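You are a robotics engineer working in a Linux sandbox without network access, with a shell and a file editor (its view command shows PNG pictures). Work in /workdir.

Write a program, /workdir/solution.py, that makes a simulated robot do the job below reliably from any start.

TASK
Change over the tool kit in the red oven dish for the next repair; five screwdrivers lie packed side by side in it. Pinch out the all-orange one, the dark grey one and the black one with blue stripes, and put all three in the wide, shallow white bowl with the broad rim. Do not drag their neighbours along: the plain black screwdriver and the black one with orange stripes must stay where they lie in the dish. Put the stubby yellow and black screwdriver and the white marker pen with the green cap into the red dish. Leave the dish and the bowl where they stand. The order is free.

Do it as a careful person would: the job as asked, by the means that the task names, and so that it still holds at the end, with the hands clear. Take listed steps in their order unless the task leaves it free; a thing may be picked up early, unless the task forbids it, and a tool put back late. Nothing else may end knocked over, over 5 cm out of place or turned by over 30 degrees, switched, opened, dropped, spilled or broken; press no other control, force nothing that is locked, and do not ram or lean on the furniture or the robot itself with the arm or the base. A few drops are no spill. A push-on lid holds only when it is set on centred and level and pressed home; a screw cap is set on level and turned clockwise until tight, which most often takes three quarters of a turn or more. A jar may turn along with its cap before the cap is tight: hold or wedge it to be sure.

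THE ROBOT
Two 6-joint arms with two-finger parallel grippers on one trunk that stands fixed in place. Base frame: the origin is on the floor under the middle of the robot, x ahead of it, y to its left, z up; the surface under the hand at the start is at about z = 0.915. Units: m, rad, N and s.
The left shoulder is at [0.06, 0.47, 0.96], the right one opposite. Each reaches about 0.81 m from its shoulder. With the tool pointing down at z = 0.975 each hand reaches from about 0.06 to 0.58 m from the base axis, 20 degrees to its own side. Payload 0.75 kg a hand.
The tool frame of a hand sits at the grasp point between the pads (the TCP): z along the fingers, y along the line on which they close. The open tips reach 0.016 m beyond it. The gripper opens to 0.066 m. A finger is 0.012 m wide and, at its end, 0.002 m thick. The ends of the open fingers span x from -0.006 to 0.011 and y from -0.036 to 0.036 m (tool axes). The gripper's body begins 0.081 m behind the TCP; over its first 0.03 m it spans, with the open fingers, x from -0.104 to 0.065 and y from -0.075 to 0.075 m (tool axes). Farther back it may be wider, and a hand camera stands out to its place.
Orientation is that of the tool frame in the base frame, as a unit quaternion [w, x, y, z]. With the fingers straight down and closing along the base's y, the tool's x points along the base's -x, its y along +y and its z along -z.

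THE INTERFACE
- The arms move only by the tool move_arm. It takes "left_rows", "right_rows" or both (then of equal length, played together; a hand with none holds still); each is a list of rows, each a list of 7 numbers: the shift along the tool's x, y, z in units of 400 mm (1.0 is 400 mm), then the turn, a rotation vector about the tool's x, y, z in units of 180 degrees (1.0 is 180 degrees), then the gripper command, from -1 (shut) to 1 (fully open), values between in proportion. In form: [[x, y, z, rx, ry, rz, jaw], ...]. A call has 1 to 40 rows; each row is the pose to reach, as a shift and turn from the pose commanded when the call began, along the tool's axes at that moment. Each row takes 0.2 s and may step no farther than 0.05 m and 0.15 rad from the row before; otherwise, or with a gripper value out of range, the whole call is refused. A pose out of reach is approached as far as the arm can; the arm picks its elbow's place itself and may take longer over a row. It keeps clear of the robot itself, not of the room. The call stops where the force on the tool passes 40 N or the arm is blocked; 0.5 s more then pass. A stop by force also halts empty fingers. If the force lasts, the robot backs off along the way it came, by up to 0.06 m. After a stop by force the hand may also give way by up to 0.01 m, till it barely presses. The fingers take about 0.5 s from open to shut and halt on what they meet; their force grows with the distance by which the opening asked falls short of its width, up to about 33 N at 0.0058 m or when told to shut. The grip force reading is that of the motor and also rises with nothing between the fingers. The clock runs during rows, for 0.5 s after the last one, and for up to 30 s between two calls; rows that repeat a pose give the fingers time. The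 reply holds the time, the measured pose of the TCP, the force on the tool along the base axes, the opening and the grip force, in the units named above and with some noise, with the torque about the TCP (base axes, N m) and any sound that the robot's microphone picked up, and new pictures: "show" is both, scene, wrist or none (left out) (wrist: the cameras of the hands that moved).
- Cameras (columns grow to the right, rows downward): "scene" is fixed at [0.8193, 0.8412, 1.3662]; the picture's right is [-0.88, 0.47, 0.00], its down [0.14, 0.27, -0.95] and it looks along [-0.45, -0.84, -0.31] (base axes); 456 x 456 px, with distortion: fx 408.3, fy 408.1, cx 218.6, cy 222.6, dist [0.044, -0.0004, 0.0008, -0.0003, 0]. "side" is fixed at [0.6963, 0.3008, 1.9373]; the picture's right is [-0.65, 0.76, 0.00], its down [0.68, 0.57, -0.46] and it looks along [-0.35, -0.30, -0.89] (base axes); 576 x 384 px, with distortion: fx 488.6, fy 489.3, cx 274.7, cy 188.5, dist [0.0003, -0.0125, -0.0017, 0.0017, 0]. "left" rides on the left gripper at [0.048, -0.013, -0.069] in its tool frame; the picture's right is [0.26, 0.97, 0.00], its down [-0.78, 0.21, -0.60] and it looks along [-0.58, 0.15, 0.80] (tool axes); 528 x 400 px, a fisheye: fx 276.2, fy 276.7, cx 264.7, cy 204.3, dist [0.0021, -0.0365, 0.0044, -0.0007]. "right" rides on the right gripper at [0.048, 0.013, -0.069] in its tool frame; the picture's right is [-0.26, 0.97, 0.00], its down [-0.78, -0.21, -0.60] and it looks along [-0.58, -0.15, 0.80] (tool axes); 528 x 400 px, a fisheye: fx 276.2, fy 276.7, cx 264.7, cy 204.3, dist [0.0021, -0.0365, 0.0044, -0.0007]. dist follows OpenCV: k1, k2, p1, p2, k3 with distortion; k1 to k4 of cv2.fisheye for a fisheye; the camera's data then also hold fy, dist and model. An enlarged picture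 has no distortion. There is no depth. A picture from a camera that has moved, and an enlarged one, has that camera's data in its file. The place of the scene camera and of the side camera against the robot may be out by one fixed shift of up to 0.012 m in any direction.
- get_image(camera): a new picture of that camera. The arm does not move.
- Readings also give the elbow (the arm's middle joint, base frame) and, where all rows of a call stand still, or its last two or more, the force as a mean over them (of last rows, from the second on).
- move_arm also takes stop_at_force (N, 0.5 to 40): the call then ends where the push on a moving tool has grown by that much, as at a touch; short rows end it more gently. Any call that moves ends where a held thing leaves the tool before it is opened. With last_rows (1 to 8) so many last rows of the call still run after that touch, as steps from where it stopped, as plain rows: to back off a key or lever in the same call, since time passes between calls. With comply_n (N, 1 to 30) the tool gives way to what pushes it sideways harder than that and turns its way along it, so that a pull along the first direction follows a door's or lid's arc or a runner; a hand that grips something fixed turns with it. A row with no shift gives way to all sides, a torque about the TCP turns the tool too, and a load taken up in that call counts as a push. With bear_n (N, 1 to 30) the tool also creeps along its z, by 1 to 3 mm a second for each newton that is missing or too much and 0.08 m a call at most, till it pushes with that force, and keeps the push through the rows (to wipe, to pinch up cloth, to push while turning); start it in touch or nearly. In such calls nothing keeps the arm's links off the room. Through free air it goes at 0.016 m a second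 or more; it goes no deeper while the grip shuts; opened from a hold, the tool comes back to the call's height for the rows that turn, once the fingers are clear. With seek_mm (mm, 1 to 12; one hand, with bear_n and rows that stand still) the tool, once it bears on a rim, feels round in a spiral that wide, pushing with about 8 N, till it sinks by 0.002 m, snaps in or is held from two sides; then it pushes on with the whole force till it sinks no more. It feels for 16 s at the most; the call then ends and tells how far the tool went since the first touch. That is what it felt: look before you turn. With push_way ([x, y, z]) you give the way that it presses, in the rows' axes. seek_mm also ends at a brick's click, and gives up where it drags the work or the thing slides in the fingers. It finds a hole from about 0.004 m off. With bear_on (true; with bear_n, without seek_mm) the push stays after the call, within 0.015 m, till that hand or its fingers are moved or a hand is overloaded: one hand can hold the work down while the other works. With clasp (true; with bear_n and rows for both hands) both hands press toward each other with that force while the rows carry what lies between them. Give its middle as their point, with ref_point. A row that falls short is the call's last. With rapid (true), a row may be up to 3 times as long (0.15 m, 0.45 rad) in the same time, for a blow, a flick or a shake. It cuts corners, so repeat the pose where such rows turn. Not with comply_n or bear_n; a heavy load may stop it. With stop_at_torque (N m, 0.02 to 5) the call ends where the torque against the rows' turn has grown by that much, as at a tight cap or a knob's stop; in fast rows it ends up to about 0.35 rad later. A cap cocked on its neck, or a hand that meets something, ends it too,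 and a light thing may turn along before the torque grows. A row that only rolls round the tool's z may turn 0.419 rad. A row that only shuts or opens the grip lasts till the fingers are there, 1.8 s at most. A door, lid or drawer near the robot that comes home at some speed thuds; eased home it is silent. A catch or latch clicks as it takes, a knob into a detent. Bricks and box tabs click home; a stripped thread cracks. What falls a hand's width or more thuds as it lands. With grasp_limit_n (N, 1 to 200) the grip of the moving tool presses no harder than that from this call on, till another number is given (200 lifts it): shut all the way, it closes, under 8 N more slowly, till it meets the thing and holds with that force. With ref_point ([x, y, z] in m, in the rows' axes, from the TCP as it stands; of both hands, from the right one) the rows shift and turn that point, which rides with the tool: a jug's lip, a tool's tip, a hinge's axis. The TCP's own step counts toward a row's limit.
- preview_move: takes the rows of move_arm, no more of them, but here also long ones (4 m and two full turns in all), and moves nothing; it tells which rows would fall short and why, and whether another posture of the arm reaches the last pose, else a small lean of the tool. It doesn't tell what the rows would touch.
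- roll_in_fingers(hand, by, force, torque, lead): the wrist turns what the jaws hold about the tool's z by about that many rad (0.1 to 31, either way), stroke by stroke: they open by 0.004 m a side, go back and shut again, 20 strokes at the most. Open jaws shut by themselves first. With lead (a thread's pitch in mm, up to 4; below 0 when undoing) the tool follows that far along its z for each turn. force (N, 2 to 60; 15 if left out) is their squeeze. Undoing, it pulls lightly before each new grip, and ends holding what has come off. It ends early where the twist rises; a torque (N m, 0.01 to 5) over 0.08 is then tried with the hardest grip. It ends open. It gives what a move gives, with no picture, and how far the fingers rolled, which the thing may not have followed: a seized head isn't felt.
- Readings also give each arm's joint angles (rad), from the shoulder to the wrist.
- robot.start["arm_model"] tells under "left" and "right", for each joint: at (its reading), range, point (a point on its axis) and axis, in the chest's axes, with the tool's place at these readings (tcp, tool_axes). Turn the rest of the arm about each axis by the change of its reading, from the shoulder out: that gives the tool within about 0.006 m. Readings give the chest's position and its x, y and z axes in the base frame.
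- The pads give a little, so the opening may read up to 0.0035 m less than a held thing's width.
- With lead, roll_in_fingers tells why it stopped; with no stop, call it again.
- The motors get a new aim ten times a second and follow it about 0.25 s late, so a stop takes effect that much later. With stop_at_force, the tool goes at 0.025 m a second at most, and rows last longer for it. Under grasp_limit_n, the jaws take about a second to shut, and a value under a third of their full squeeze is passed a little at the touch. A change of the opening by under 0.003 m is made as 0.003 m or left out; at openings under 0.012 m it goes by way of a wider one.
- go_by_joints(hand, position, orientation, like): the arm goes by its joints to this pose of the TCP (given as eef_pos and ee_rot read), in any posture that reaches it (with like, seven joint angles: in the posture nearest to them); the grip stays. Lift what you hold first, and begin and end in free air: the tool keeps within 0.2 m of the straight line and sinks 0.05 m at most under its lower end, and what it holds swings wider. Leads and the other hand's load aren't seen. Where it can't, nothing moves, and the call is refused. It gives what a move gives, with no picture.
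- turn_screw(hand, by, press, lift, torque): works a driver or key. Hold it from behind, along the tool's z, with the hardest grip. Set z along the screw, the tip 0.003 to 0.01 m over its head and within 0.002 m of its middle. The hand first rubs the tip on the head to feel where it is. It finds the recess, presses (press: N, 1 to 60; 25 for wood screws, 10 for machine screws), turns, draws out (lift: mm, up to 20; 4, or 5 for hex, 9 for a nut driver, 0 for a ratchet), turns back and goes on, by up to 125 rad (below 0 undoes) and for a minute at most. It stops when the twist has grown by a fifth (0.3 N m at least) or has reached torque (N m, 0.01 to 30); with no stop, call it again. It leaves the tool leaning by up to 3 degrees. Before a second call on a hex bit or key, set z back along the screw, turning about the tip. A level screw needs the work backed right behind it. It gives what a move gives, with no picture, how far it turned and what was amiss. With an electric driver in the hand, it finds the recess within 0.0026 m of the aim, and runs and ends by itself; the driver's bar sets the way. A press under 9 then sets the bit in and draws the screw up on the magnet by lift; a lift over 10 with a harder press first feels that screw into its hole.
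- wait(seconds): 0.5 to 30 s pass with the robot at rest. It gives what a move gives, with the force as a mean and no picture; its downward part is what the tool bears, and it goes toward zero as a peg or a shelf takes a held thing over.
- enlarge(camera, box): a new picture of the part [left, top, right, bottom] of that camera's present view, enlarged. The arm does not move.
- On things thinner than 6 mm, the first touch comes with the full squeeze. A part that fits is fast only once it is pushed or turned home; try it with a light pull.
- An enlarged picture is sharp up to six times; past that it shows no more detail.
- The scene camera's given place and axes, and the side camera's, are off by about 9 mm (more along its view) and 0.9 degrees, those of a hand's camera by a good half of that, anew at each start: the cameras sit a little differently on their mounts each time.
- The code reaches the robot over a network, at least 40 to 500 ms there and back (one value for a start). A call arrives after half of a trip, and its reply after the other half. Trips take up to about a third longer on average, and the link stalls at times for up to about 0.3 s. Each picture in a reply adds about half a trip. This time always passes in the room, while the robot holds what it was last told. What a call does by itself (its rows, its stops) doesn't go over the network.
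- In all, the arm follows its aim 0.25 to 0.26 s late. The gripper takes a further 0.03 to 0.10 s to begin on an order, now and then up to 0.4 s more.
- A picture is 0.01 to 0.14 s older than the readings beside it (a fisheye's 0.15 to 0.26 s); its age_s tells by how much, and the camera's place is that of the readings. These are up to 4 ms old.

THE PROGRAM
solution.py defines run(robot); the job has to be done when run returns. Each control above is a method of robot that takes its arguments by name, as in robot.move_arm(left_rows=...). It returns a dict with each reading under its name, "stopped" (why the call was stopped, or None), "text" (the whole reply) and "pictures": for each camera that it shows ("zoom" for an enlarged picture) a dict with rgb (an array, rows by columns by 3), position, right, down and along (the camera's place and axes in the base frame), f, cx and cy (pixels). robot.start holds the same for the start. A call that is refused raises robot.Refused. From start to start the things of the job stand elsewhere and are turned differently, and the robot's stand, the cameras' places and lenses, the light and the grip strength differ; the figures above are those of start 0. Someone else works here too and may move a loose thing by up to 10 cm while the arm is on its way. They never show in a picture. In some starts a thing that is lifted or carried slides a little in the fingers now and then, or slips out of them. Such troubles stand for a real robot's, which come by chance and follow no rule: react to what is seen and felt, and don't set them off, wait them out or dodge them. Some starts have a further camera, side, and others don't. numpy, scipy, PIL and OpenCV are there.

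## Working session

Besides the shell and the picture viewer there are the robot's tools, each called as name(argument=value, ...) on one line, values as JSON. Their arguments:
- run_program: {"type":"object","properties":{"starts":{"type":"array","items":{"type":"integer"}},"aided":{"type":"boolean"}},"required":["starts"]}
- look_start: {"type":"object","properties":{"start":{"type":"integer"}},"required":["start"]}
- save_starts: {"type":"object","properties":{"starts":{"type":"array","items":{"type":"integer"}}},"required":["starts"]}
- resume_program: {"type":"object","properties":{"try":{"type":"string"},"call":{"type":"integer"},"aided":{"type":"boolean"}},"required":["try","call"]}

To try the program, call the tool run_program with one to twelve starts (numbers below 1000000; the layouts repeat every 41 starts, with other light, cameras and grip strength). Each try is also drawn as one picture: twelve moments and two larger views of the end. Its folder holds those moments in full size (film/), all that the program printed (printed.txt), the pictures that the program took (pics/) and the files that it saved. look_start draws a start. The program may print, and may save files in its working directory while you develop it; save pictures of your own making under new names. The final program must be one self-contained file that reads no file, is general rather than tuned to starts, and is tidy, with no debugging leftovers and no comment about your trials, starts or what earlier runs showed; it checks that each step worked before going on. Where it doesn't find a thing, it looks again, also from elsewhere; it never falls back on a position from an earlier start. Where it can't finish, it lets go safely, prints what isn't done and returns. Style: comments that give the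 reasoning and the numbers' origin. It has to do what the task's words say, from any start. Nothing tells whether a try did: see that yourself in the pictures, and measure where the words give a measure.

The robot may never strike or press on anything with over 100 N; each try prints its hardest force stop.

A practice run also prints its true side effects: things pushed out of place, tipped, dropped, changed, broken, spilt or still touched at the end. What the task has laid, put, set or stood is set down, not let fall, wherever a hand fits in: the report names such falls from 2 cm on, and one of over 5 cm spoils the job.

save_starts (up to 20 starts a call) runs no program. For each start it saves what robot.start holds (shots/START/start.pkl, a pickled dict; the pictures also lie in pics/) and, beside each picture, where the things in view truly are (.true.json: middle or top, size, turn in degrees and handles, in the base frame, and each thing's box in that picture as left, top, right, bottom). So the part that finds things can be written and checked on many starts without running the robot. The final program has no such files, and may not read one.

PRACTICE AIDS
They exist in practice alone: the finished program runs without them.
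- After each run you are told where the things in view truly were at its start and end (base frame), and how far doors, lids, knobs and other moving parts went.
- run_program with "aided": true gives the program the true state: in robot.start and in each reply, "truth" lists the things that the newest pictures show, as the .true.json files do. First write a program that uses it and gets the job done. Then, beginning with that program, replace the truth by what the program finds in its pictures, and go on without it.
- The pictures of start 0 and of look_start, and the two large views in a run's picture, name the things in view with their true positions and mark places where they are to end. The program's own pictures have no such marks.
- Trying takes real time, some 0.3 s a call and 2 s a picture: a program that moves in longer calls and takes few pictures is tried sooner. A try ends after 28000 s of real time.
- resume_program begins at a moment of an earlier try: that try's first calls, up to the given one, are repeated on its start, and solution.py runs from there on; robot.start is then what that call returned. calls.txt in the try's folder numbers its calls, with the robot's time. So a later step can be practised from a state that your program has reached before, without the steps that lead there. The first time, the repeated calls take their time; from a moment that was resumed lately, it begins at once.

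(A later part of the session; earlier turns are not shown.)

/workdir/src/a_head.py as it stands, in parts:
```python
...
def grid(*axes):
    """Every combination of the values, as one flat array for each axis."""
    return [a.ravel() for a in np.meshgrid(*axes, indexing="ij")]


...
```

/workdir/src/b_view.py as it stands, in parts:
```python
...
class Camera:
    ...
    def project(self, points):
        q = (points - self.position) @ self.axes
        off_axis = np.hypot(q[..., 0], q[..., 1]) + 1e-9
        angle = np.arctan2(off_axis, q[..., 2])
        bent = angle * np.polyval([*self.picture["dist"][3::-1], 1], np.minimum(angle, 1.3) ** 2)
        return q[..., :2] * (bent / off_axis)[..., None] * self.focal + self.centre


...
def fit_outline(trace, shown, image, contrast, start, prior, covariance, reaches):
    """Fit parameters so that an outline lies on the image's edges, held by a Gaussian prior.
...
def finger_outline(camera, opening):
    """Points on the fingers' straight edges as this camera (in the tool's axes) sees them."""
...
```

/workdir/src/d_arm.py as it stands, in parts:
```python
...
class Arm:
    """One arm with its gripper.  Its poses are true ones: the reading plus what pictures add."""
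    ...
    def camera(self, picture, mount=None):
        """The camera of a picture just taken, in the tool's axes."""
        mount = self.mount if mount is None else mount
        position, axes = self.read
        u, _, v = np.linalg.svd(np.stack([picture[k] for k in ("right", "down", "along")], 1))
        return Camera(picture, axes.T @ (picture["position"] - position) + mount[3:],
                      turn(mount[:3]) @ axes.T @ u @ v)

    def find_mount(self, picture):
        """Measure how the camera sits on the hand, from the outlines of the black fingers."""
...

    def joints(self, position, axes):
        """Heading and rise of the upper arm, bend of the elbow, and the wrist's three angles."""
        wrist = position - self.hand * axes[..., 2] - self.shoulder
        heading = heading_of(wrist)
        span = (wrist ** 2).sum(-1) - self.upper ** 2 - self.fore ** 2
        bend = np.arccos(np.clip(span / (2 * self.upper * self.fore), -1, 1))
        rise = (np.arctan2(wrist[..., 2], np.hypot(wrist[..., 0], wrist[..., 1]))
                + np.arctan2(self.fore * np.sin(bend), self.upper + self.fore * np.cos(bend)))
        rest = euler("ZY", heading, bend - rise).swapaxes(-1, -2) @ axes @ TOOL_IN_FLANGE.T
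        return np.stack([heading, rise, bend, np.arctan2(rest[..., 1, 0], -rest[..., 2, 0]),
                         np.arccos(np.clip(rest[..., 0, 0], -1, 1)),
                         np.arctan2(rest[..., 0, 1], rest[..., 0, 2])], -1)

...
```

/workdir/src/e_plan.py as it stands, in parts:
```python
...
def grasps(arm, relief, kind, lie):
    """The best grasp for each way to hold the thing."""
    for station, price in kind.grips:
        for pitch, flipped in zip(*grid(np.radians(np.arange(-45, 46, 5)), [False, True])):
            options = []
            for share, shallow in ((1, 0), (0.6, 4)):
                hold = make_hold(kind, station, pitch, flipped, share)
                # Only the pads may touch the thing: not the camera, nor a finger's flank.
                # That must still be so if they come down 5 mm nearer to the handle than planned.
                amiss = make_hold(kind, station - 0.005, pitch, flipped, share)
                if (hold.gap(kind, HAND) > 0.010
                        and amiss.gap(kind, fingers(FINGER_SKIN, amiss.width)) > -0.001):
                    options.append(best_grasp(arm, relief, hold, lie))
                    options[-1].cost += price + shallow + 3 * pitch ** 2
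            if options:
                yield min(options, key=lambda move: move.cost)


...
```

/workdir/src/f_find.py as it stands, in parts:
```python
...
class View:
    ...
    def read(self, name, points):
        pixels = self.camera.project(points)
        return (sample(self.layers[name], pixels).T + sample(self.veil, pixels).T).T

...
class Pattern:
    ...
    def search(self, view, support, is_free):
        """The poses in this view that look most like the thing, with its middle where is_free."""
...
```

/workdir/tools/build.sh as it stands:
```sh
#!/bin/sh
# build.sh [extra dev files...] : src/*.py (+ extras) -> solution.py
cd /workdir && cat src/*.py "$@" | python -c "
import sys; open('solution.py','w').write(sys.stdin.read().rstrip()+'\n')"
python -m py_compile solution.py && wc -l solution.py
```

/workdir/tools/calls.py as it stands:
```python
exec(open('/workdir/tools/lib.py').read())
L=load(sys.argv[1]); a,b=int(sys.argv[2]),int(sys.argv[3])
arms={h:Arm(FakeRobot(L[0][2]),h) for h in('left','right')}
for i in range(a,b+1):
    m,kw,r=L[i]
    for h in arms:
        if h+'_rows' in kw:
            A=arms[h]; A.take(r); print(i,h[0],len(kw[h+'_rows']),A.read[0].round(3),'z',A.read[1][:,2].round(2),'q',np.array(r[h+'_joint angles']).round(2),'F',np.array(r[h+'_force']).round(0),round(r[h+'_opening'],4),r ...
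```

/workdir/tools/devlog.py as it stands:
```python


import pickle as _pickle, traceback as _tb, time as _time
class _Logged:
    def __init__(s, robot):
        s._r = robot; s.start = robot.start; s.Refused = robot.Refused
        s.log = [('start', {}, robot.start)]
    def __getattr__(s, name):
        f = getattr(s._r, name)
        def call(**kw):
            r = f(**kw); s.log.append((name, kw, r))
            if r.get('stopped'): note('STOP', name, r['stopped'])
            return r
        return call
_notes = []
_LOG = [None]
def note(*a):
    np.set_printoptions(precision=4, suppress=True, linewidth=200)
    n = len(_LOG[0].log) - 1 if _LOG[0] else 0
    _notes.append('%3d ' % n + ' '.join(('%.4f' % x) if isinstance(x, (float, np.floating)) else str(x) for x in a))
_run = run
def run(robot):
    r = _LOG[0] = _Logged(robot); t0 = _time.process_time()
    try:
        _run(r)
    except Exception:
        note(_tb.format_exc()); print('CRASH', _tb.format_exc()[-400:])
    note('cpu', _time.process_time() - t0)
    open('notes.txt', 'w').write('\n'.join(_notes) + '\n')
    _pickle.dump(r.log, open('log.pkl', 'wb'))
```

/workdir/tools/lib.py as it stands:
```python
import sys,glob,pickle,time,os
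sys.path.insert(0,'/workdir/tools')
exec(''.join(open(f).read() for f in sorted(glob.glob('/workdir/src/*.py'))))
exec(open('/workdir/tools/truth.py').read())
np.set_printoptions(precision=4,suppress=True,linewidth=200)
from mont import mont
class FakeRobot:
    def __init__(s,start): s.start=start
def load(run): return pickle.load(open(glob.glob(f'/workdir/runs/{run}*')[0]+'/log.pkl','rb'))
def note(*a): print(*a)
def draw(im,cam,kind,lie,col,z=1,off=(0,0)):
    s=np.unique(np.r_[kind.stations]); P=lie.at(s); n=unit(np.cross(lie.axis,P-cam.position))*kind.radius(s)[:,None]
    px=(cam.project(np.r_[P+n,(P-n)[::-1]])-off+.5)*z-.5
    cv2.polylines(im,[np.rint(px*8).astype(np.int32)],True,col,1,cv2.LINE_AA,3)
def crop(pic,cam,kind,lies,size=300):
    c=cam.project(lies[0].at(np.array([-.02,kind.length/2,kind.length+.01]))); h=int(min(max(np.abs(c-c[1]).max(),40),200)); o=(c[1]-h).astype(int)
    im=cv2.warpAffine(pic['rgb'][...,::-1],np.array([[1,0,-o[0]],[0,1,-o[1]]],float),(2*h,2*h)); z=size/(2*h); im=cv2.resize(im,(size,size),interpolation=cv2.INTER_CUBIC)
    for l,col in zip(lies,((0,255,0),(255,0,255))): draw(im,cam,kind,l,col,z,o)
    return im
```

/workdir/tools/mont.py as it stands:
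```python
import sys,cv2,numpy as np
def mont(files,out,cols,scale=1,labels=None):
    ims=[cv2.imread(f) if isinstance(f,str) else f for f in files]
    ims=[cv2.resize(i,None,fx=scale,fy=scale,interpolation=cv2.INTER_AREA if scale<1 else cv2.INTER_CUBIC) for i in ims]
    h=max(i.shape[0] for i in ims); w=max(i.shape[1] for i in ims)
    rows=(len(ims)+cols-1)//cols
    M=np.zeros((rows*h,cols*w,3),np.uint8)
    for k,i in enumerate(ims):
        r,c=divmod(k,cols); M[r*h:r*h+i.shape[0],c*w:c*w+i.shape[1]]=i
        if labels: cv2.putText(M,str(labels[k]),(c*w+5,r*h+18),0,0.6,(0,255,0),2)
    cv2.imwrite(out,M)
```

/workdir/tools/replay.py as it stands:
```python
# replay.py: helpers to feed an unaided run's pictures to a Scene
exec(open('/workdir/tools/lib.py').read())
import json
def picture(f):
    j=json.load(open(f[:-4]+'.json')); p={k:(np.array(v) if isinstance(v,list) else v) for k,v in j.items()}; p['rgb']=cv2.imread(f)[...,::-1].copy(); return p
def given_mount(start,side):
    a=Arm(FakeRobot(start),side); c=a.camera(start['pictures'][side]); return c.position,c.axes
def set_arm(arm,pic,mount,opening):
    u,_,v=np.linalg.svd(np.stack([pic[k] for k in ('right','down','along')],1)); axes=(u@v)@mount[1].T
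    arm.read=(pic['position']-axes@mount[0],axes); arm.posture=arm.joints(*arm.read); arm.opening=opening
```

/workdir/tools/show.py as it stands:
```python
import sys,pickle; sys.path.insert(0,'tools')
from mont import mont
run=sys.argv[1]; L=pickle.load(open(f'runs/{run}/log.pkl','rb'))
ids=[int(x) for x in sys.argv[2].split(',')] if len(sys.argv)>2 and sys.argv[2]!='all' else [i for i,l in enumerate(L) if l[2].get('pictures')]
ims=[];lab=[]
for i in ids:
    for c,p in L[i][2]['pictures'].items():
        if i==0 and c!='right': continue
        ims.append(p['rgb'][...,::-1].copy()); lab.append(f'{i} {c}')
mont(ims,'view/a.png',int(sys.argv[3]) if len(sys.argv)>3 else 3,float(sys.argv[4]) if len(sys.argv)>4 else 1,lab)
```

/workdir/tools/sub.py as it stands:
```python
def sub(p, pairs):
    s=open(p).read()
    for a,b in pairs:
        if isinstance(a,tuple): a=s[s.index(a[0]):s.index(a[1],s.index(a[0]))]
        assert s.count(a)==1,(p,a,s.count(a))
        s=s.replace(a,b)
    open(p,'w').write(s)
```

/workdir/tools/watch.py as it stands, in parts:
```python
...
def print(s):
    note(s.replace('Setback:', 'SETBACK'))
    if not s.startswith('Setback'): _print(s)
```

View /workdir/view/a.png

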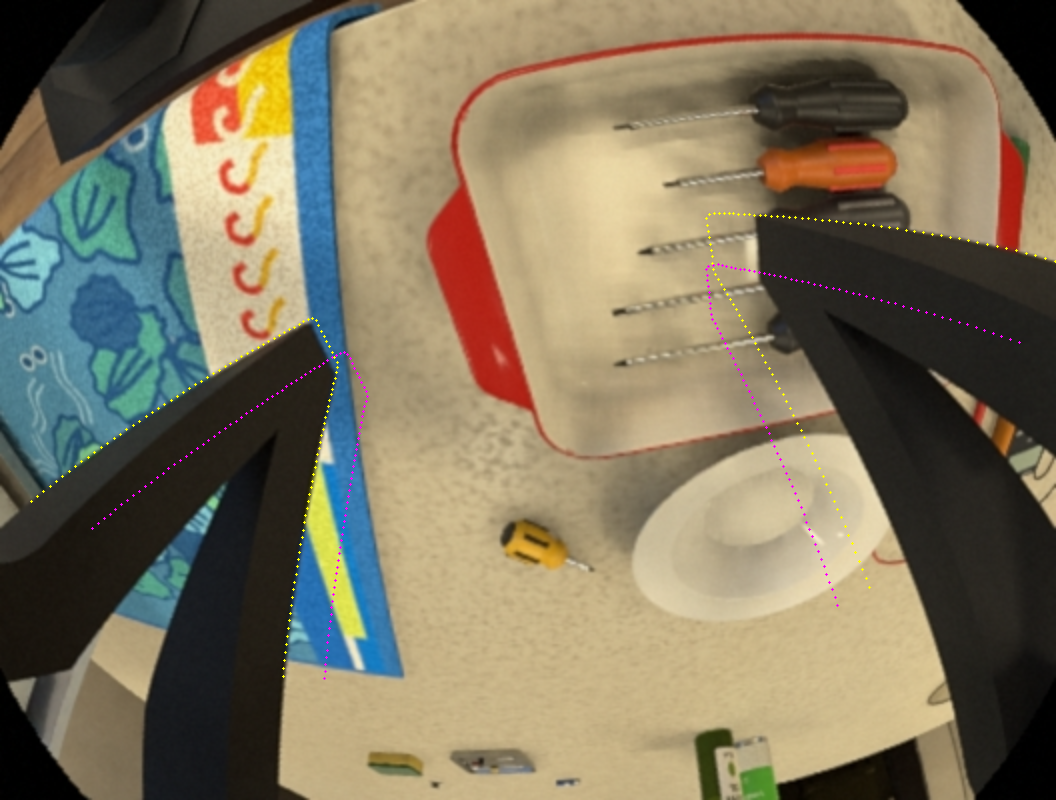

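```bash
cd /workdir && cat > /tmp/mt.py <<'E'
exec(open('/workdir/tools/replay.py').read())
def fit(a,picture,x):
    dark = -np.minimum(picture["rgb"].max(2), 140).astype(np.float32)
    for reaches in ((30, 20, 12), (6, 4, 3)):
        outline = finger_outline(a.camera(picture,x), a.opening)
        x,_,share = fit_outline(lambda x: [a.camera(picture, x).project(points) for points in outline], np.arange(6), dark, 20, x, np.zeros(6), np.diag(np.repeat([0.006, 0.004], 3) ** 2), reaches)
    return share,x
starts={}
for f in sorted(glob.glob('runs/0[12][0-9]_*/log.pkl')):
    n=f.split('start')[1].split('/')[0]
    if n not in starts:
        try: starts[n]=pickle.load(open(f,'rb'))[0][2]
        except Exception: pass
for f in glob.glob('shots/*/start.pkl'): starts.setdefault(f.split('/')[1],pickle.load(open(f,'rb')))
pickle.dump(starts,open('/tmp/starts.pkl','wb'))
R=[];t0=time.time()
for n,start in starts.items():
    for side in ('left','right'):
        a=Arm(FakeRobot(start),side); p=start['pictures'][side]
        one=fit(a,p,np.zeros(6)); many=[fit(a,p,np.r_[0,0,0,s]) for s in np.stack(grid(*[[-.007,.007]]*3),1)]
        best=max([one]+many,key=lambda f:f[0]); R.append((n,side,one[0],best[0],np.linalg.norm(one[1][3:]-best[1][3:]),best[1],sum(np.linalg.norm(m[1][3:]-best[1][3:])<.001 for m in many)))
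print(len(R),(time.time()-t0)/len(R),'share one',np.percentile([r[2] for r in R],[0,1,5,25,50]),'best',np.percentile([r[3] for r in R],[0,1,5,25,50]))
for r in sorted(R,key=lambda r:-r[4])[:6]: print(r[:2],'%.2f %.2f %.4f'%r[2:5],(r[5]*1e3).round(1),r[6])
print('fewest agreeing'); 
for r in sorted(R,key=lambda r:r[6])[:5]: print(r[:2],'%.2f %.2f %.4f'%r[2:5],(r[5]*1e3).round(1),r[6])
print('lowest')
for r in sorted(R,key=lambda r:r[3])[:5]: print(r[:2],'%.2f %.2f %.4f'%r[2:5],(r[5]*1e3).round(1),r[6])
E
python /tmp/mt.py
```

```text
242 0.15431218403430025 share one [0.0481 0.5724 0.8125 0.8702 0.9183] best [0.7933 0.8029 0.8269 0.875  0.9207]
('229', 'right') 0.05 0.84 0.0163 [ -0.2   1.6  -2.3 -14.7  -0.2   7. ] 2
('22', 'left') 0.20 0.94 0.0125 [-0.2  0.9 -2.5  9.6  2.3  0.4] 4
('412', 'right') 0.56 0.86 0.0113 [ -6.   -0.8  -6.5 -13.   -5.2  14.7] 2
('219', 'left') 0.59 0.86 0.0096 [ -6.3  -2.9  -6.4 -10.2   7.4   9. ] 2
('229', 'left') 0.69 0.91 0.0054 [-4.6 -2.5  5.3 -9.2  4.1  7.7] 2
('216', 'right') 0.85 0.85 0.0000 [ 0.3 -5.7  1.1  2.9  3.8 -1.8] 8
fewest agreeing
('232', 'left') 0.86 0.86 0.0000 [  0.1  -7.3  -5.8 -11.1  -0.2  12.4] 0
('120', 'left') 0.89 0.89 0.0000 [ 3.6  0.7 -4.8 -5.2  4.2 13.8] 2
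('26', 'left') 0.93 0.93 0.0000 [ 0.1  7.6 -1.3 -9.7 -2.9 12.1] 2
('219', 'left') 0.59 0.86 0.0096 [ -6.3  -2.9  -6.4 -10.2   7.4   9. ] 2
('229', 'left') 0.69 0.91 0.0054 [-4.6 -2.5  5.3 -9.2  4.1  7.7] 2
lowest
('305', 'right') 0.79 0.79 0.0000 [-0.6 -2.3 -2.3  2.1  2.2 -3.7] 8
('224', 'right') 0.80 0.80 0.0000 [-0.6  1.6 -2.6  1.8  0.7 -0.3] 8
('306', 'right') 0.80 0.80 0.0000 [ 2.3  0.2  2.7  7.6 -3.1 -7.3] 5
('31', 'right') 0.80 0.80 0.0000 [  3.1   0.   -6.3   7.6   2.2 -10.3] 4
('19', 'right') 0.81 0.81 0.0000 [-7.8 -2.4  8.6 -1.4  3.4  7.9] 8
```

```bash
cd /workdir && python - <<'E'
import sys; sys.path.insert(0,'tools')
from sub import sub
sub('src/d_arm.py',[
(("        for reaches in ((30, 20, 12), (6, 4, 3)):","    def joints(self"),
'''
        def fit(mount):
            for reaches in ((30, 20, 12), (6, 4, 3)):
                outline = finger_outline(self.camera(picture, mount), self.opening)
                # The description gives the camera's errors as about 0.5 degrees and 5 mm.
                mount, _, share = fit_outline(
                    lambda x: [self.camera(picture, x).project(points) for points in outline],
                    np.arange(6), dark, 20, mount, np.zeros(6),
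                    np.diag(np.repeat([0.006, 0.005], 3) ** 2), reaches)
            return share, mount

        # One fit reaches about 8 mm, but the camera may sit twice as far off along any axis.
        shifts = np.stack(grid(0, 0, 0, *[[-0.012, -0.004, 0.004, 0.012]] * 3), 1)
        self.mount = max(map(fit, shifts), key=lambda result: result[0])[1]

'''),
])
E
sed -n '/def find_mount/,/def joints/p' src/d_arm.py; python - <<'E'
exec(open('/workdir/tools/replay.py').read())
starts=pickle.load(open('/tmp/starts.pkl','rb')); exec(open('/tmp/mt.py').read().split('starts={}')[0].split('\n',1)[1])
R=[];t0=time.time()
for n,start in starts.items():
    for side in ('left','right'):
        a=Arm(FakeRobot(start),side); p=start['pictures'][side]; one=fit(a,p,np.zeros(6)); a.find_mount(p); again=fit(a,p,a.mount)
        R.append((n,side,one[0],again[0],np.linalg.norm(one[1][3:]-a.mount[3:]),a.mount))
print(len(R),(time.time()-t0)/len(R),np.percentile([r[3] for r in R],[0,1,5,25,50]))
for r in sorted(R,key=lambda r:-r[4])[:8]: print(r[:2],'%.2f %.2f %.4f'%r[2:5],(r[5]*1e3).round(1))
E
```

```text
    def find_mount(self, picture):
        """Measure how the camera sits on the hand, from the outlines of the black fingers."""
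        dark = -np.minimum(picture["rgb"].max(2), 140).astype(np.float32)

        def fit(mount):
            for reaches in ((30, 20, 12), (6, 4, 3)):
                outline = finger_outline(self.camera(picture, mount), self.opening)
                # The description gives the camera's errors as about 0.5 degrees and 5 mm.
                mount, _, share = fit_outline(
                    lambda x: [self.camera(picture, x).project(points) for points in outline],
                    np.arange(6), dark, 20, mount, np.zeros(6),
                    np.diag(np.repeat([0.006, 0.005], 3) ** 2), reaches)
            return share, mount

        # One fit reaches about 8 mm, but the camera may sit twice as far off along any axis.
        shifts = np.stack(grid(0, 0, 0, *[[-0.012, -0.004, 0.004, 0.012]] * 3), 1)
        self.mount = max(map(fit, shifts), key=lambda result: result[0])[1]

    def joints(self, position, axes):
242 0.6923111558945712 [0.7933 0.8029 0.8269 0.875  0.9183]
('229', 'right') 0.05 0.84 0.0163 [ -0.1   1.8  -2.3 -14.7  -0.2   7.1]
('22', 'left') 0.20 0.93 0.0126 [-0.   0.8 -2.4  9.6  2.3  0.5]
('412', 'right') 0.56 0.86 0.0113 [ -5.9  -0.7  -6.4 -13.   -5.2  14.7]
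('219', 'left') 0.59 0.86 0.0096 [ -6.2  -2.9  -6.3 -10.2   7.4   9.1]
('229', 'left') 0.69 0.91 0.0054 [-4.5 -2.5  5.3 -9.3  4.1  7.7]
('36', 'left') 0.85 0.85 0.0001 [ -4.6   0.5   1.    4.3   0.2 -10.9]
('116', 'right') 0.89 0.89 0.0001 [ 3.8 -4.8 -8.1 -4.6  3.7  0.8]
('34', 'right') 0.87 0.87 0.0001 [ 3.5  0.3 -6.3  5.3 -1.5 -5.8]
```

```bash
cd /workdir && python - <<'E'
import sys,cv2; sys.path.insert(0,'tools')
from mont import mont
ids=[109,112,121,128,138,141,145,154,164,166,168,180]
mont([cv2.imread(f'runs/028_start412/pics/{i:03d}_right.png') for i in ids],'view/a.png',4,0.7,[str(i) for i in ids])
E
sed -n '12,50p' runs/029_start418/notes.txt | cut -c1-230
```

```text
  9 again False 15.4975 [-0.5 -0.1 -0. ]
 13 at grasp [ 3.  -0.2 10.8] F 20.1000
 15 shut 0.0000 0.0052 16.6000
 16 SETBACK the fingers missed the black screwdriver with blue stripes.
 20 look r z=1.128 err=[-47 -15   9   1  -3  -2] lost=[] rims 0.49 0.82 bowl[0 0] blue 0.55[ 1  2 -2] strip 0.46[1 2 0] orange 0.32[-1  1  0] grey 0.27[3 4 0] stubby 0.81[ 0  2 -2]
 20 == plan blue right 6.9818 [-0.94  0.   -0.34] [0.118 0.    0.052] [ 0.16  0.35 -0.92] [1.08 0.24 0.99 2.31]
 23 look r z=1.051 err=[-41 -22  21   2  -7  -3] lost=[] rims 0.41 0.14 bowl[ 0 -1] blue 0.49[ 0  0 -2] strip 0.65[ 2  0 -1] grey 0.47[ 3 -1  0] black 0.28[ 3 -2  0]
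 23 seek r z=1.051 err=[-41 -22  21   2  -7  -3] lost=[] rims 0.41 0.14 bowl[ 0 -1] blue 0.49[ 0  0 -2] strip 0.65[ 2  0 -1] grey 0.47[ 3 -1  0] black 0.28[ 3 -2  0]
 23 again True 1.1163 [-1.3  1.1 -0.2]
 26 look r z=0.979 err=[-41 -20  32   0  -7  -3] lost=[] rims 0.00 0.00 bowl[ 0 -1] blue 0.37[2 0 0] strip 0.48[ 2 -1 -1] orange 0.35[ 2 -3  0] grey 0.31[-1 -2 -1] black 0.28[-2 -3  0]
 26 again True 0.0000 [ 0.9 -1.4  2.8]
 29 at grasp [ 1.1 -0.1  0.4] F 7.1000
 30 shut 0.0043 0.0052 21.1000
 32 release 16.9081 [ 0.6149 -0.1434  0.9722] [ 0.47  0.06 -0.88] [ 0.43 -0.19  1.23  2.86]
 34 look r z=1.126 err=[-43  -7   4   1  -6  -1] lost=[] rims 0.39 0.55 bowl[ 0 -1] strip 0.50[ 3 -1  0] grey 0.32[ 2 -1  0] stubby 0.73[ 1  0 -2] HELD[3 2 1] slope -1 tilt 6
 34 inhand 0 0.5730 [ 1.9  0.  -2.2]
 34 release 17.3454 [ 0.6142 -0.1448  0.9709] [ 0.46  0.05 -0.89] [ 0.45 -0.2   1.23  2.86]
 37 at release [ 0.4 -0.9 -0.7] F -1.3000
 38 loosened 0.0050 1.4000
 42 STOP move_arm stopped in row 3 (right hand): the force on the tool passed its limit at 40 N (the readings are from after the stop); the commanded pose is now the measured one
 43 STOP move_arm stopped in row 4 (right hand): the force on the tool passed its limit at 40 N (the readings are from after the stop); the commanded pose is now the measured one
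 43 SETBACK the right hand did not get to its place.
 44 STOP move_arm stopped in row 4 (right hand): the force on the tool passed its limit at 40 N (the readings are from after the stop); the commanded pose is now the measured one
 45 STOP move_arm stopped in row 4 (right hand): the force on the tool passed its limit at 40 N (the readings are from after the stop); the commanded pose is now the measured one
 45 SETBACK the right hand did not get to its place.
 47 look r z=1.117 err=[-47 -10  10   0  -2  -4] lost=[] rims 0.21 0.97 bowl[-1 -2] blue 0.44[-2  0  2] stubby 0.74[-1  1 -2]
 47 == plan grey right 1.4227 [-0.94  0.   -0.34] [0.108 0.    0.045] [-0.    0.34 -0.94] [1.23 0.34 1.07 2.15]
 50 look r z=1.054 err=[-43 -14  19   3  -5  -4] lost=[] rims 0.32 0.17 bowl[ 0 -2] strip 0.55[2 0 0] orange 0.62[1 0 0] grey 0.46[ 1 -1 -1] black 0.56[ 1 -1  0]
 50 seek r z=1.054 err=[-43 -14  19   3  -5  -4] lost=[] rims 0.32 0.17 bowl[ 0 -2] strip 0.55[2 0 0] orange 0.62[1 0 0] grey 0.46[ 1 -1 -1] black 0.56[ 1 -1  0]
 50 again True 1.0571 [ 0.1  1.2 -0.5]
 53 look r z=0.980 err=[-42 -11  29   2  -6  -3] lost=[] rims 0.15 0.00 bowl[ 0 -2] strip 0.25[-1  1 -1] orange 0.37[ 0  0 -1] grey 0.30[ 1 -1  0] black 0.40[-1 -1 -1]
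 53 again True 1.0571 [0.2 0.3 1. ]
 56 at grasp [-1.3  1.3  1.6] F 5.8000
 57 shut 0.0043 0.0052 20.7000
 59 release 15.6836 [ 0.6057 -0.1279  0.973 ] [ 0.54 -0.   -0.84] [ 0.55 -0.34  1.14  2.73]
 61 look r z=1.106 err=[-48 -10   5   2  -5   0] lost=[] rims 0.25 0.44 bowl[-1 -2] strip 0.65[ 1 -1  0] orange 0.41[-1 -1  0] black 0.28[-1 -2 -1] stubby 0.33[-1  0 -2] HELD[0 1 1] slope 5 tilt 57
 61 inhand 0 -1.1459 [-0.2  0.   3.4]
 61 release 15.0174 [ 0.6047 -0.1285  0.9739] [ 0.55  0.02 -0.84] [ 0.59 -0.33  1.11  2.73]
 64 at release [0.6 1.1 3. ] F -6.1000
```

View /workdir/view/a.png

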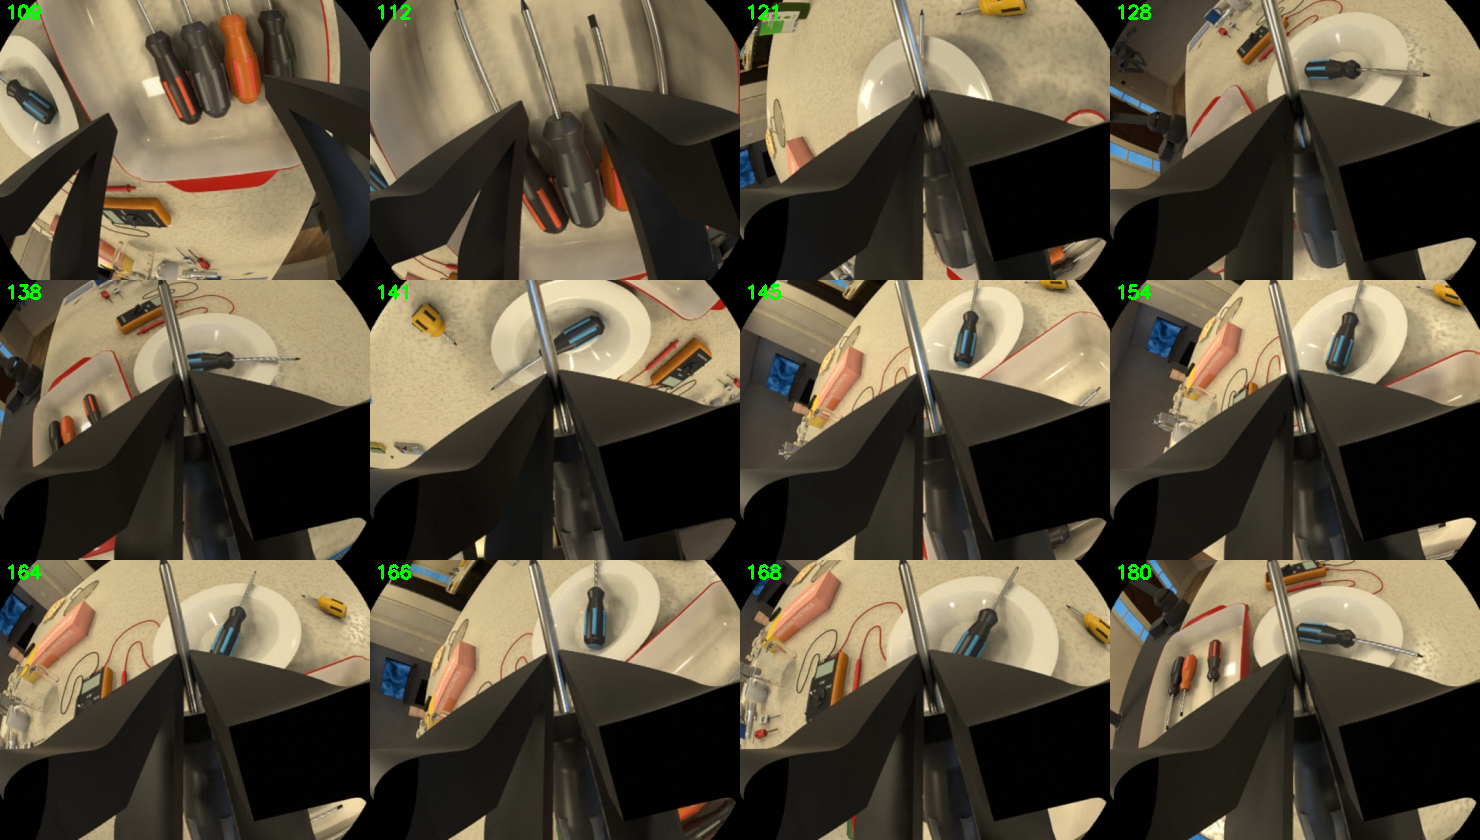

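```bash
cd /workdir && sed -n '5,12p' runs/029_start418/notes.txt | cut -c1-250; python tools/calls.py 029_start418 6 16; python tools/calls.py 029_start418 38 47; python tools/show.py 029_start418 6,9,20 3 1
```

```text
  3 look r z=1.131 err=[-43 -17   6   2  -2   0] lost=['strip', 'grey', 'orange', 'black', 'blue', 'stubby'] rims 0.63 0.53 bowl[-1  1]
  3 seek r z=1.131 err=[-43 -17   6   2  -2   0] lost=[] rims 0.63 0.53 bowl[-1  1] blue 0.56[ 0  2 -2] strip 0.59[-2  2 -2] orange 0.38[ 1  1 -2] grey 0.40[ 1  2 -2] black 0.37[-1  1 -2] stubby 0.74[ 1  4 -2]
  3 == plan blue right 11.0374 [ 0.91 -0.   -0.42] [-0.101  0.     0.056] [ 0.19  0.42 -0.89] [ 1.09  0.34  0.92 -1.12]
  5 look r z=1.046 err=[-47 -17  10  -1  -4  -5] lost=[] rims 0.31 0.62 bowl[-1 -1] blue 0.39[ 3  8 -2] strip 0.36[-3  0 -2] orange 0.44[-2  0 -2] grey 0.21[-2  0 -2] black 0.40[-5 -1 -2]
  5 seek r z=1.046 err=[-47 -17  10  -1  -4  -5] lost=[] rims 0.31 0.62 bowl[-1 -1] blue 0.39[ 3  8 -2] strip 0.36[-3  0 -2] orange 0.44[-2  0 -2] grey 0.21[-2  0 -2] black 0.40[-5 -1 -2]
  5 again True 15.4975 [ 4.2 -4.4 -0.4]
  9 look r z=0.982 err=[-46 -16  21  -2  -5  -5] lost=[] rims 0.14 0.23 bowl[-1  0]
  9 again False 15.4975 [-0.5 -0.1 -0. ]
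6 r 2 [ 0.504 -0.101  1.021] z [ 0.17  0.46 -0.87] q [ 0.6   0.49  0.    1.08  0.31  1.16 -1.06] F [-22. -14.  -9.] 0.0118  []
7 r 3 [ 0.504 -0.103  0.979] z [ 0.18  0.45 -0.87] q [ 0.59  0.5   0.    1.21  0.33  1.03 -1.1 ] F [21. 15.  4.] 0.0118  []
8 r 1 [ 0.503 -0.105  0.982] z [ 0.18  0.46 -0.87] q [ 0.59  0.49  0.    1.22  0.34  1.02 -1.11] F [23. 15.  4.] 0.0118  []
9 r 1 [ 0.504 -0.106  0.982] z [ 0.18  0.46 -0.87] q [ 0.59  0.49  0.    1.22  0.34  1.02 -1.11] F [20. 14.  2.] 0.0118  []
10 r 3 [ 0.504 -0.104  0.965] z [ 0.2   0.47 -0.86] q [ 0.6   0.49  0.    1.28  0.34  0.94 -1.13] F [5. 2. 7.] 0.0118  []
11 r 1 [ 0.503 -0.104  0.96 ] z [ 0.19  0.46 -0.87] q [ 0.6   0.49  0.    1.28  0.34  0.94 -1.12] F [-7. -4.  4.] 0.0115  []
12 r 2 [ 0.509 -0.101  0.958] z [ 0.21  0.47 -0.86] q [ 0.6   0.51  0.    1.27  0.34  0.92 -1.13] F [-16. -12.   9.] 0.0118  []
13 r 2 [ 0.509 -0.1    0.958] z [ 0.21  0.47 -0.86] q [ 0.6   0.51  0.    1.27  0.35  0.92 -1.13] F [ 2. -3. 20.] 0.011  []
14 r 1 [ 0.509 -0.1    0.958] z [ 0.21  0.47 -0.86] q [ 0.6   0.51  0.    1.27  0.35  0.92 -1.13] F [-3. -6. 15.] 0.0108  []
15 r 1 [ 0.505 -0.098  0.944] z [ 0.18  0.45 -0.87] q [ 0.6   0.53  0.    1.27  0.34  0.93 -1.13] F [-3. -2.  8.] 0.0  []
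16 r 1 [ 0.506 -0.099  0.945] z [ 0.19  0.46 -0.87] q [ 0.6   0.53  0.    1.27  0.34  0.93 -1.12] F [-3. -4.  6.] 0.0098  []
38 r 1 [ 0.615 -0.14   0.968] z [ 0.46  0.08 -0.89] q [ 0.6   0.83  0.    0.65 -0.21  1.22  2.87] F [-16. -12.  -5.] 0.005  []
39 r 1 [ 0.616 -0.141  0.969] z [ 0.46  0.08 -0.88] q [ 0.6   0.83  0.    0.65 -0.21  1.22  2.87] F [-14. -10.  -3.] 0.0168  []
40 r 3 [ 0.609 -0.144  0.999] z [ 0.45  0.07 -0.89] q [ 0.6   0.82  0.    0.57 -0.2   1.32  2.84] F [ -2.  -2. -10.] 0.017  []
41 r 2 [ 0.616 -0.141  1.043] z [ 0.54  0.12 -0.83] q [ 0.6   0.76  0.    0.56 -0.21  1.26  2.85] F [16. 10.  1.] 0.017  []
42 r 20 [ 0.613 -0.14   1.05 ] z [ 0.55  0.14 -0.83] q [ 0.6   0.73  0.    0.6  -0.2   1.24  2.73] F [-26. -18. -12.] 0.0658 stopped in row 3 (right hand): the force on the tool passed its limit at 40 N (the readings are from after the stop); the commanded pose is now the measured one ['stops so far: 1, the hardest at 40 N', 'stopped in row 3 (right hand): the force on the tool passed its limit at 40 N (the readings are from after the stop); the commanded pose is now the measured one']
43 r 20 [ 0.609 -0.139  1.038] z [ 0.52  0.15 -0.84] q [ 0.6   0.72  0.    0.65 -0.18  1.22  2.49] F [-24. -17. -11.] 0.0658 stopped in row 4 (right hand): the force on the tool passed its limit at 40 N (the readings are from after the stop); the commanded pose is now the measured one ['stops so far: 2, the hardest at 40 N', 'stopped in row 4 (right hand): the force on the tool passed its limit at 40 N (the readings are from after the stop); the commanded pose is now the measured one']
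44 r 20 [ 0.606 -0.139  1.039] z [ 0.51  0.17 -0.84] q [ 0.59  0.71  0.    0.66 -0.16  1.22  2.3 ] F [-23. -16.  -9.] 0.0658 stopped in row 4 (right hand): the force on the tool passed its limit at 40 N (the readings are from after the stop); the commanded pose is now the measured one ['stops so far: 3, the hardest at 40 N', 'stopped in row 4 (right hand): the force on the tool passed its limit at 40 N (the readings are from after the stop); the commanded pose is now the measured one']
45 r 20 [ 0.602 -0.139  1.038] z [ 0.5   0.17 -0.85] q [ 0.59  0.69  0.    0.69 -0.14  1.22  2.07] F [-27. -18. -12.] 0.0658 stopped in row 4 (right hand): the force on the tool passed its limit at 40 N (the readings are from after the stop); the commanded pose is now the measured one ['stops so far: 4, the hardest at 40 N', 'stopped in row 4 (right hand): the force on the tool passed its limit at 40 N (the readings are from after the stop); the commanded pose is now the measured one']
46 r 19 [ 0.542 -0.161  1.118] z [ 0.47  0.34 -0.81] q [0.56 0.36 0.   1.   0.04 1.16 0.02] F [23. 14. 11.] 0.0658  ['stops so far: 4, the hardest at 40 N']
47 r 1 [ 0.541 -0.162  1.118] z [ 0.47  0.34 -0.82] q [0.56 0.36 0.   1.   0.04 1.16 0.02] F [21. 15.  9.] 0.0658  ['stops so far: 4, the hardest at 40 N']
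```

View /workdir/view/a.png

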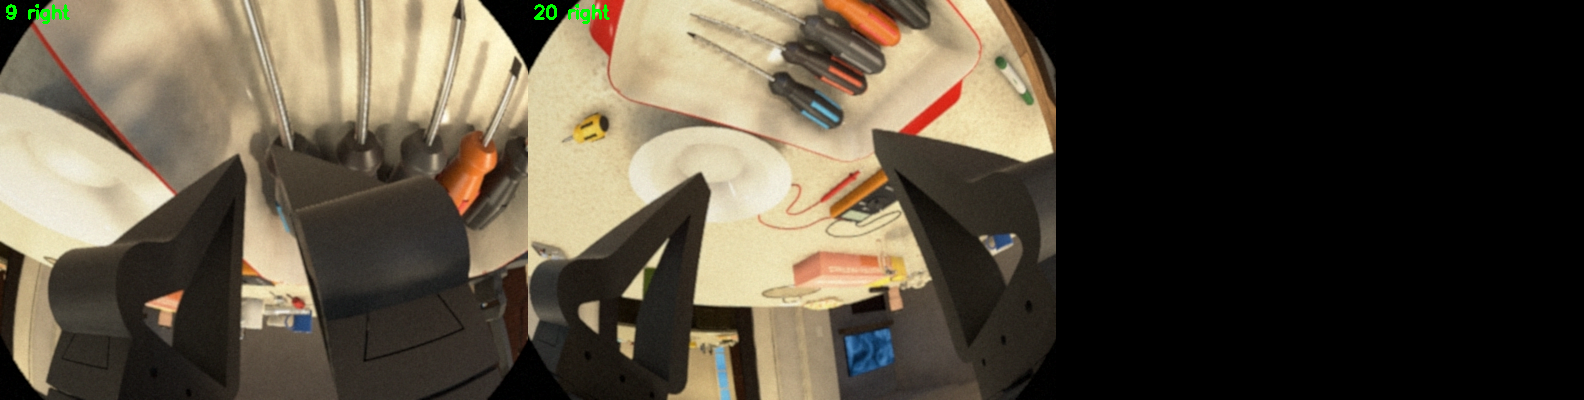

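```bash
cd /workdir && cat > /tmp/flip.py <<'E'
import re,glob,numpy as np
R=[]
for f in sorted(glob.glob('/workdir/runs/0[12][0-9]_*/notes.txt')):
    run=f.split('/')[-2]
    if int(run[:3])<16 or run.startswith('023'): continue
    cur=None
    for l in open(f):
        if '== plan' in l:
            w=l.split(); ax=[float(x) for x in re.findall(r'\[([^\]]*)\]',l)[0].split()]; butt=[float(x) for x in re.findall(r'\[([^\]]*)\]',l)[1].split()]
            cur=dict(run=run,i=w[0],name=w[3],flip=ax[0]>0,pitch=round(np.degrees(np.arcsin(-ax[2]))),st=-np.dot(ax,butt),set=[],again=[],held=[],g=float(w[5])); R.append(cur)
        elif cur:
            if 'SETBACK' in l: cur['set'].append(l.split('SETBACK')[1].strip()[:30])
            if ' again ' in l: cur['again'].append('True' in l)
            m=re.search(r'HELD\[([^\]]*)\]',l)
            if m: cur['held'].append(np.linalg.norm([float(x) for x in m[1].split()]))
for name in (('blue','grey','orange'),('stubby',),('pen',)):
  for flip in (False,True):
    r=[x for x in R if x['name'] in name and x['flip']==flip]
    if not r: continue
    h=[x['held'][-1] for x in r if x['held']]
    print(name,flip,len(r),'missed',sum(any('missed' in s for s in x['set']) for x in r),'blocked',sum(any('get to' in s for s in x['set']) for x in r),'slipped',sum(any('slipped' in s for s in x['set']) for x in r),'last look unseen',sum(len(x['again'])==2 and not x['again'][1] for x in r),'held err',np.percentile(h,[50,90,100]).round())
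for x in R:
    if any('missed' in s or 'get to' in s for s in x['set']): print(x['run'],x['i'],x['name'],x['flip'],x['pitch'],round(x['st'],3),x['g'],x['again'],x['set'])
E
python /tmp/flip.py
```

```text
('blue', 'grey', 'orange') False 231 missed 2 blocked 1 slipped 0 last look unseen 3 held err [ 4.  7. 29.]
('blue', 'grey', 'orange') True 12 missed 1 blocked 2 slipped 0 last look unseen 1 held err [4. 8. 8.]
('stubby',) False 52 missed 0 blocked 0 slipped 2 last look unseen 0 held err [ 4.  6. 31.]
('stubby',) True 44 missed 0 blocked 2 slipped 3 last look unseen 1 held err [ 4.  6. 16.]
('pen',) False 22 missed 0 blocked 0 slipped 0 last look unseen 0 held err [3. 4. 5.]
('pen',) True 67 missed 0 blocked 1 slipped 1 last look unseen 0 held err [ 4.  9. 90.]
016_start108 23 grey True -35 0.014 17.7786 [True, True] ['the left hand did not get to i']
016_start108 34 grey True -40 0.013 26.6356 [True, True] ['the left hand did not get to i']
019_start223 65 stubby True -25 0.014 22.7437 [True, True] ['the right hand did not get to ']
019_start223 82 stubby True -10 0.067 6.2966 [True] ['the right hand did not get to ']
019_start228 111 pen True -40 0.038 10.5051 [True, True] ['the left hand did not get to i', 'the left hand did not get to i', 'the left hand did not get to i']
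020_start233 6 blue False 15 0.123 8.1129 [True, True] ['the fingers missed the black s']
021_start231 12 blue False 15 0.123 10.4527 [True, False] ['the fingers missed the black s']
029_start418 3 blue True 25 0.115 11.0374 [True, False] ['the fingers missed the black s']
029_start418 20 blue False 20 0.129 6.9818 [True, True] ['the right hand did not get to ', 'the right hand did not get to ']
```

```bash
cd /workdir && python - <<'E'
import sys; sys.path.insert(0,'tools')
from sub import sub
sub('src/e_plan.py',[
("""            options = []
            for share, shallow in""","""            # Things are measured by their handles, and the fingers hide one that lies beyond them.
            hidden = flipped and station > kind.balance + 0.02
            options = []
            for share, shallow in"""),
("price + shallow + 3 * pitch ** 2","price + shallow + 8 * hidden + 3 * pitch ** 2"),
])
E
awk 'length>100' src/*.py; tools/build.sh tools/truth.py tools/watch.py tools/devlog.py
```

```text
1894 solution.py
```

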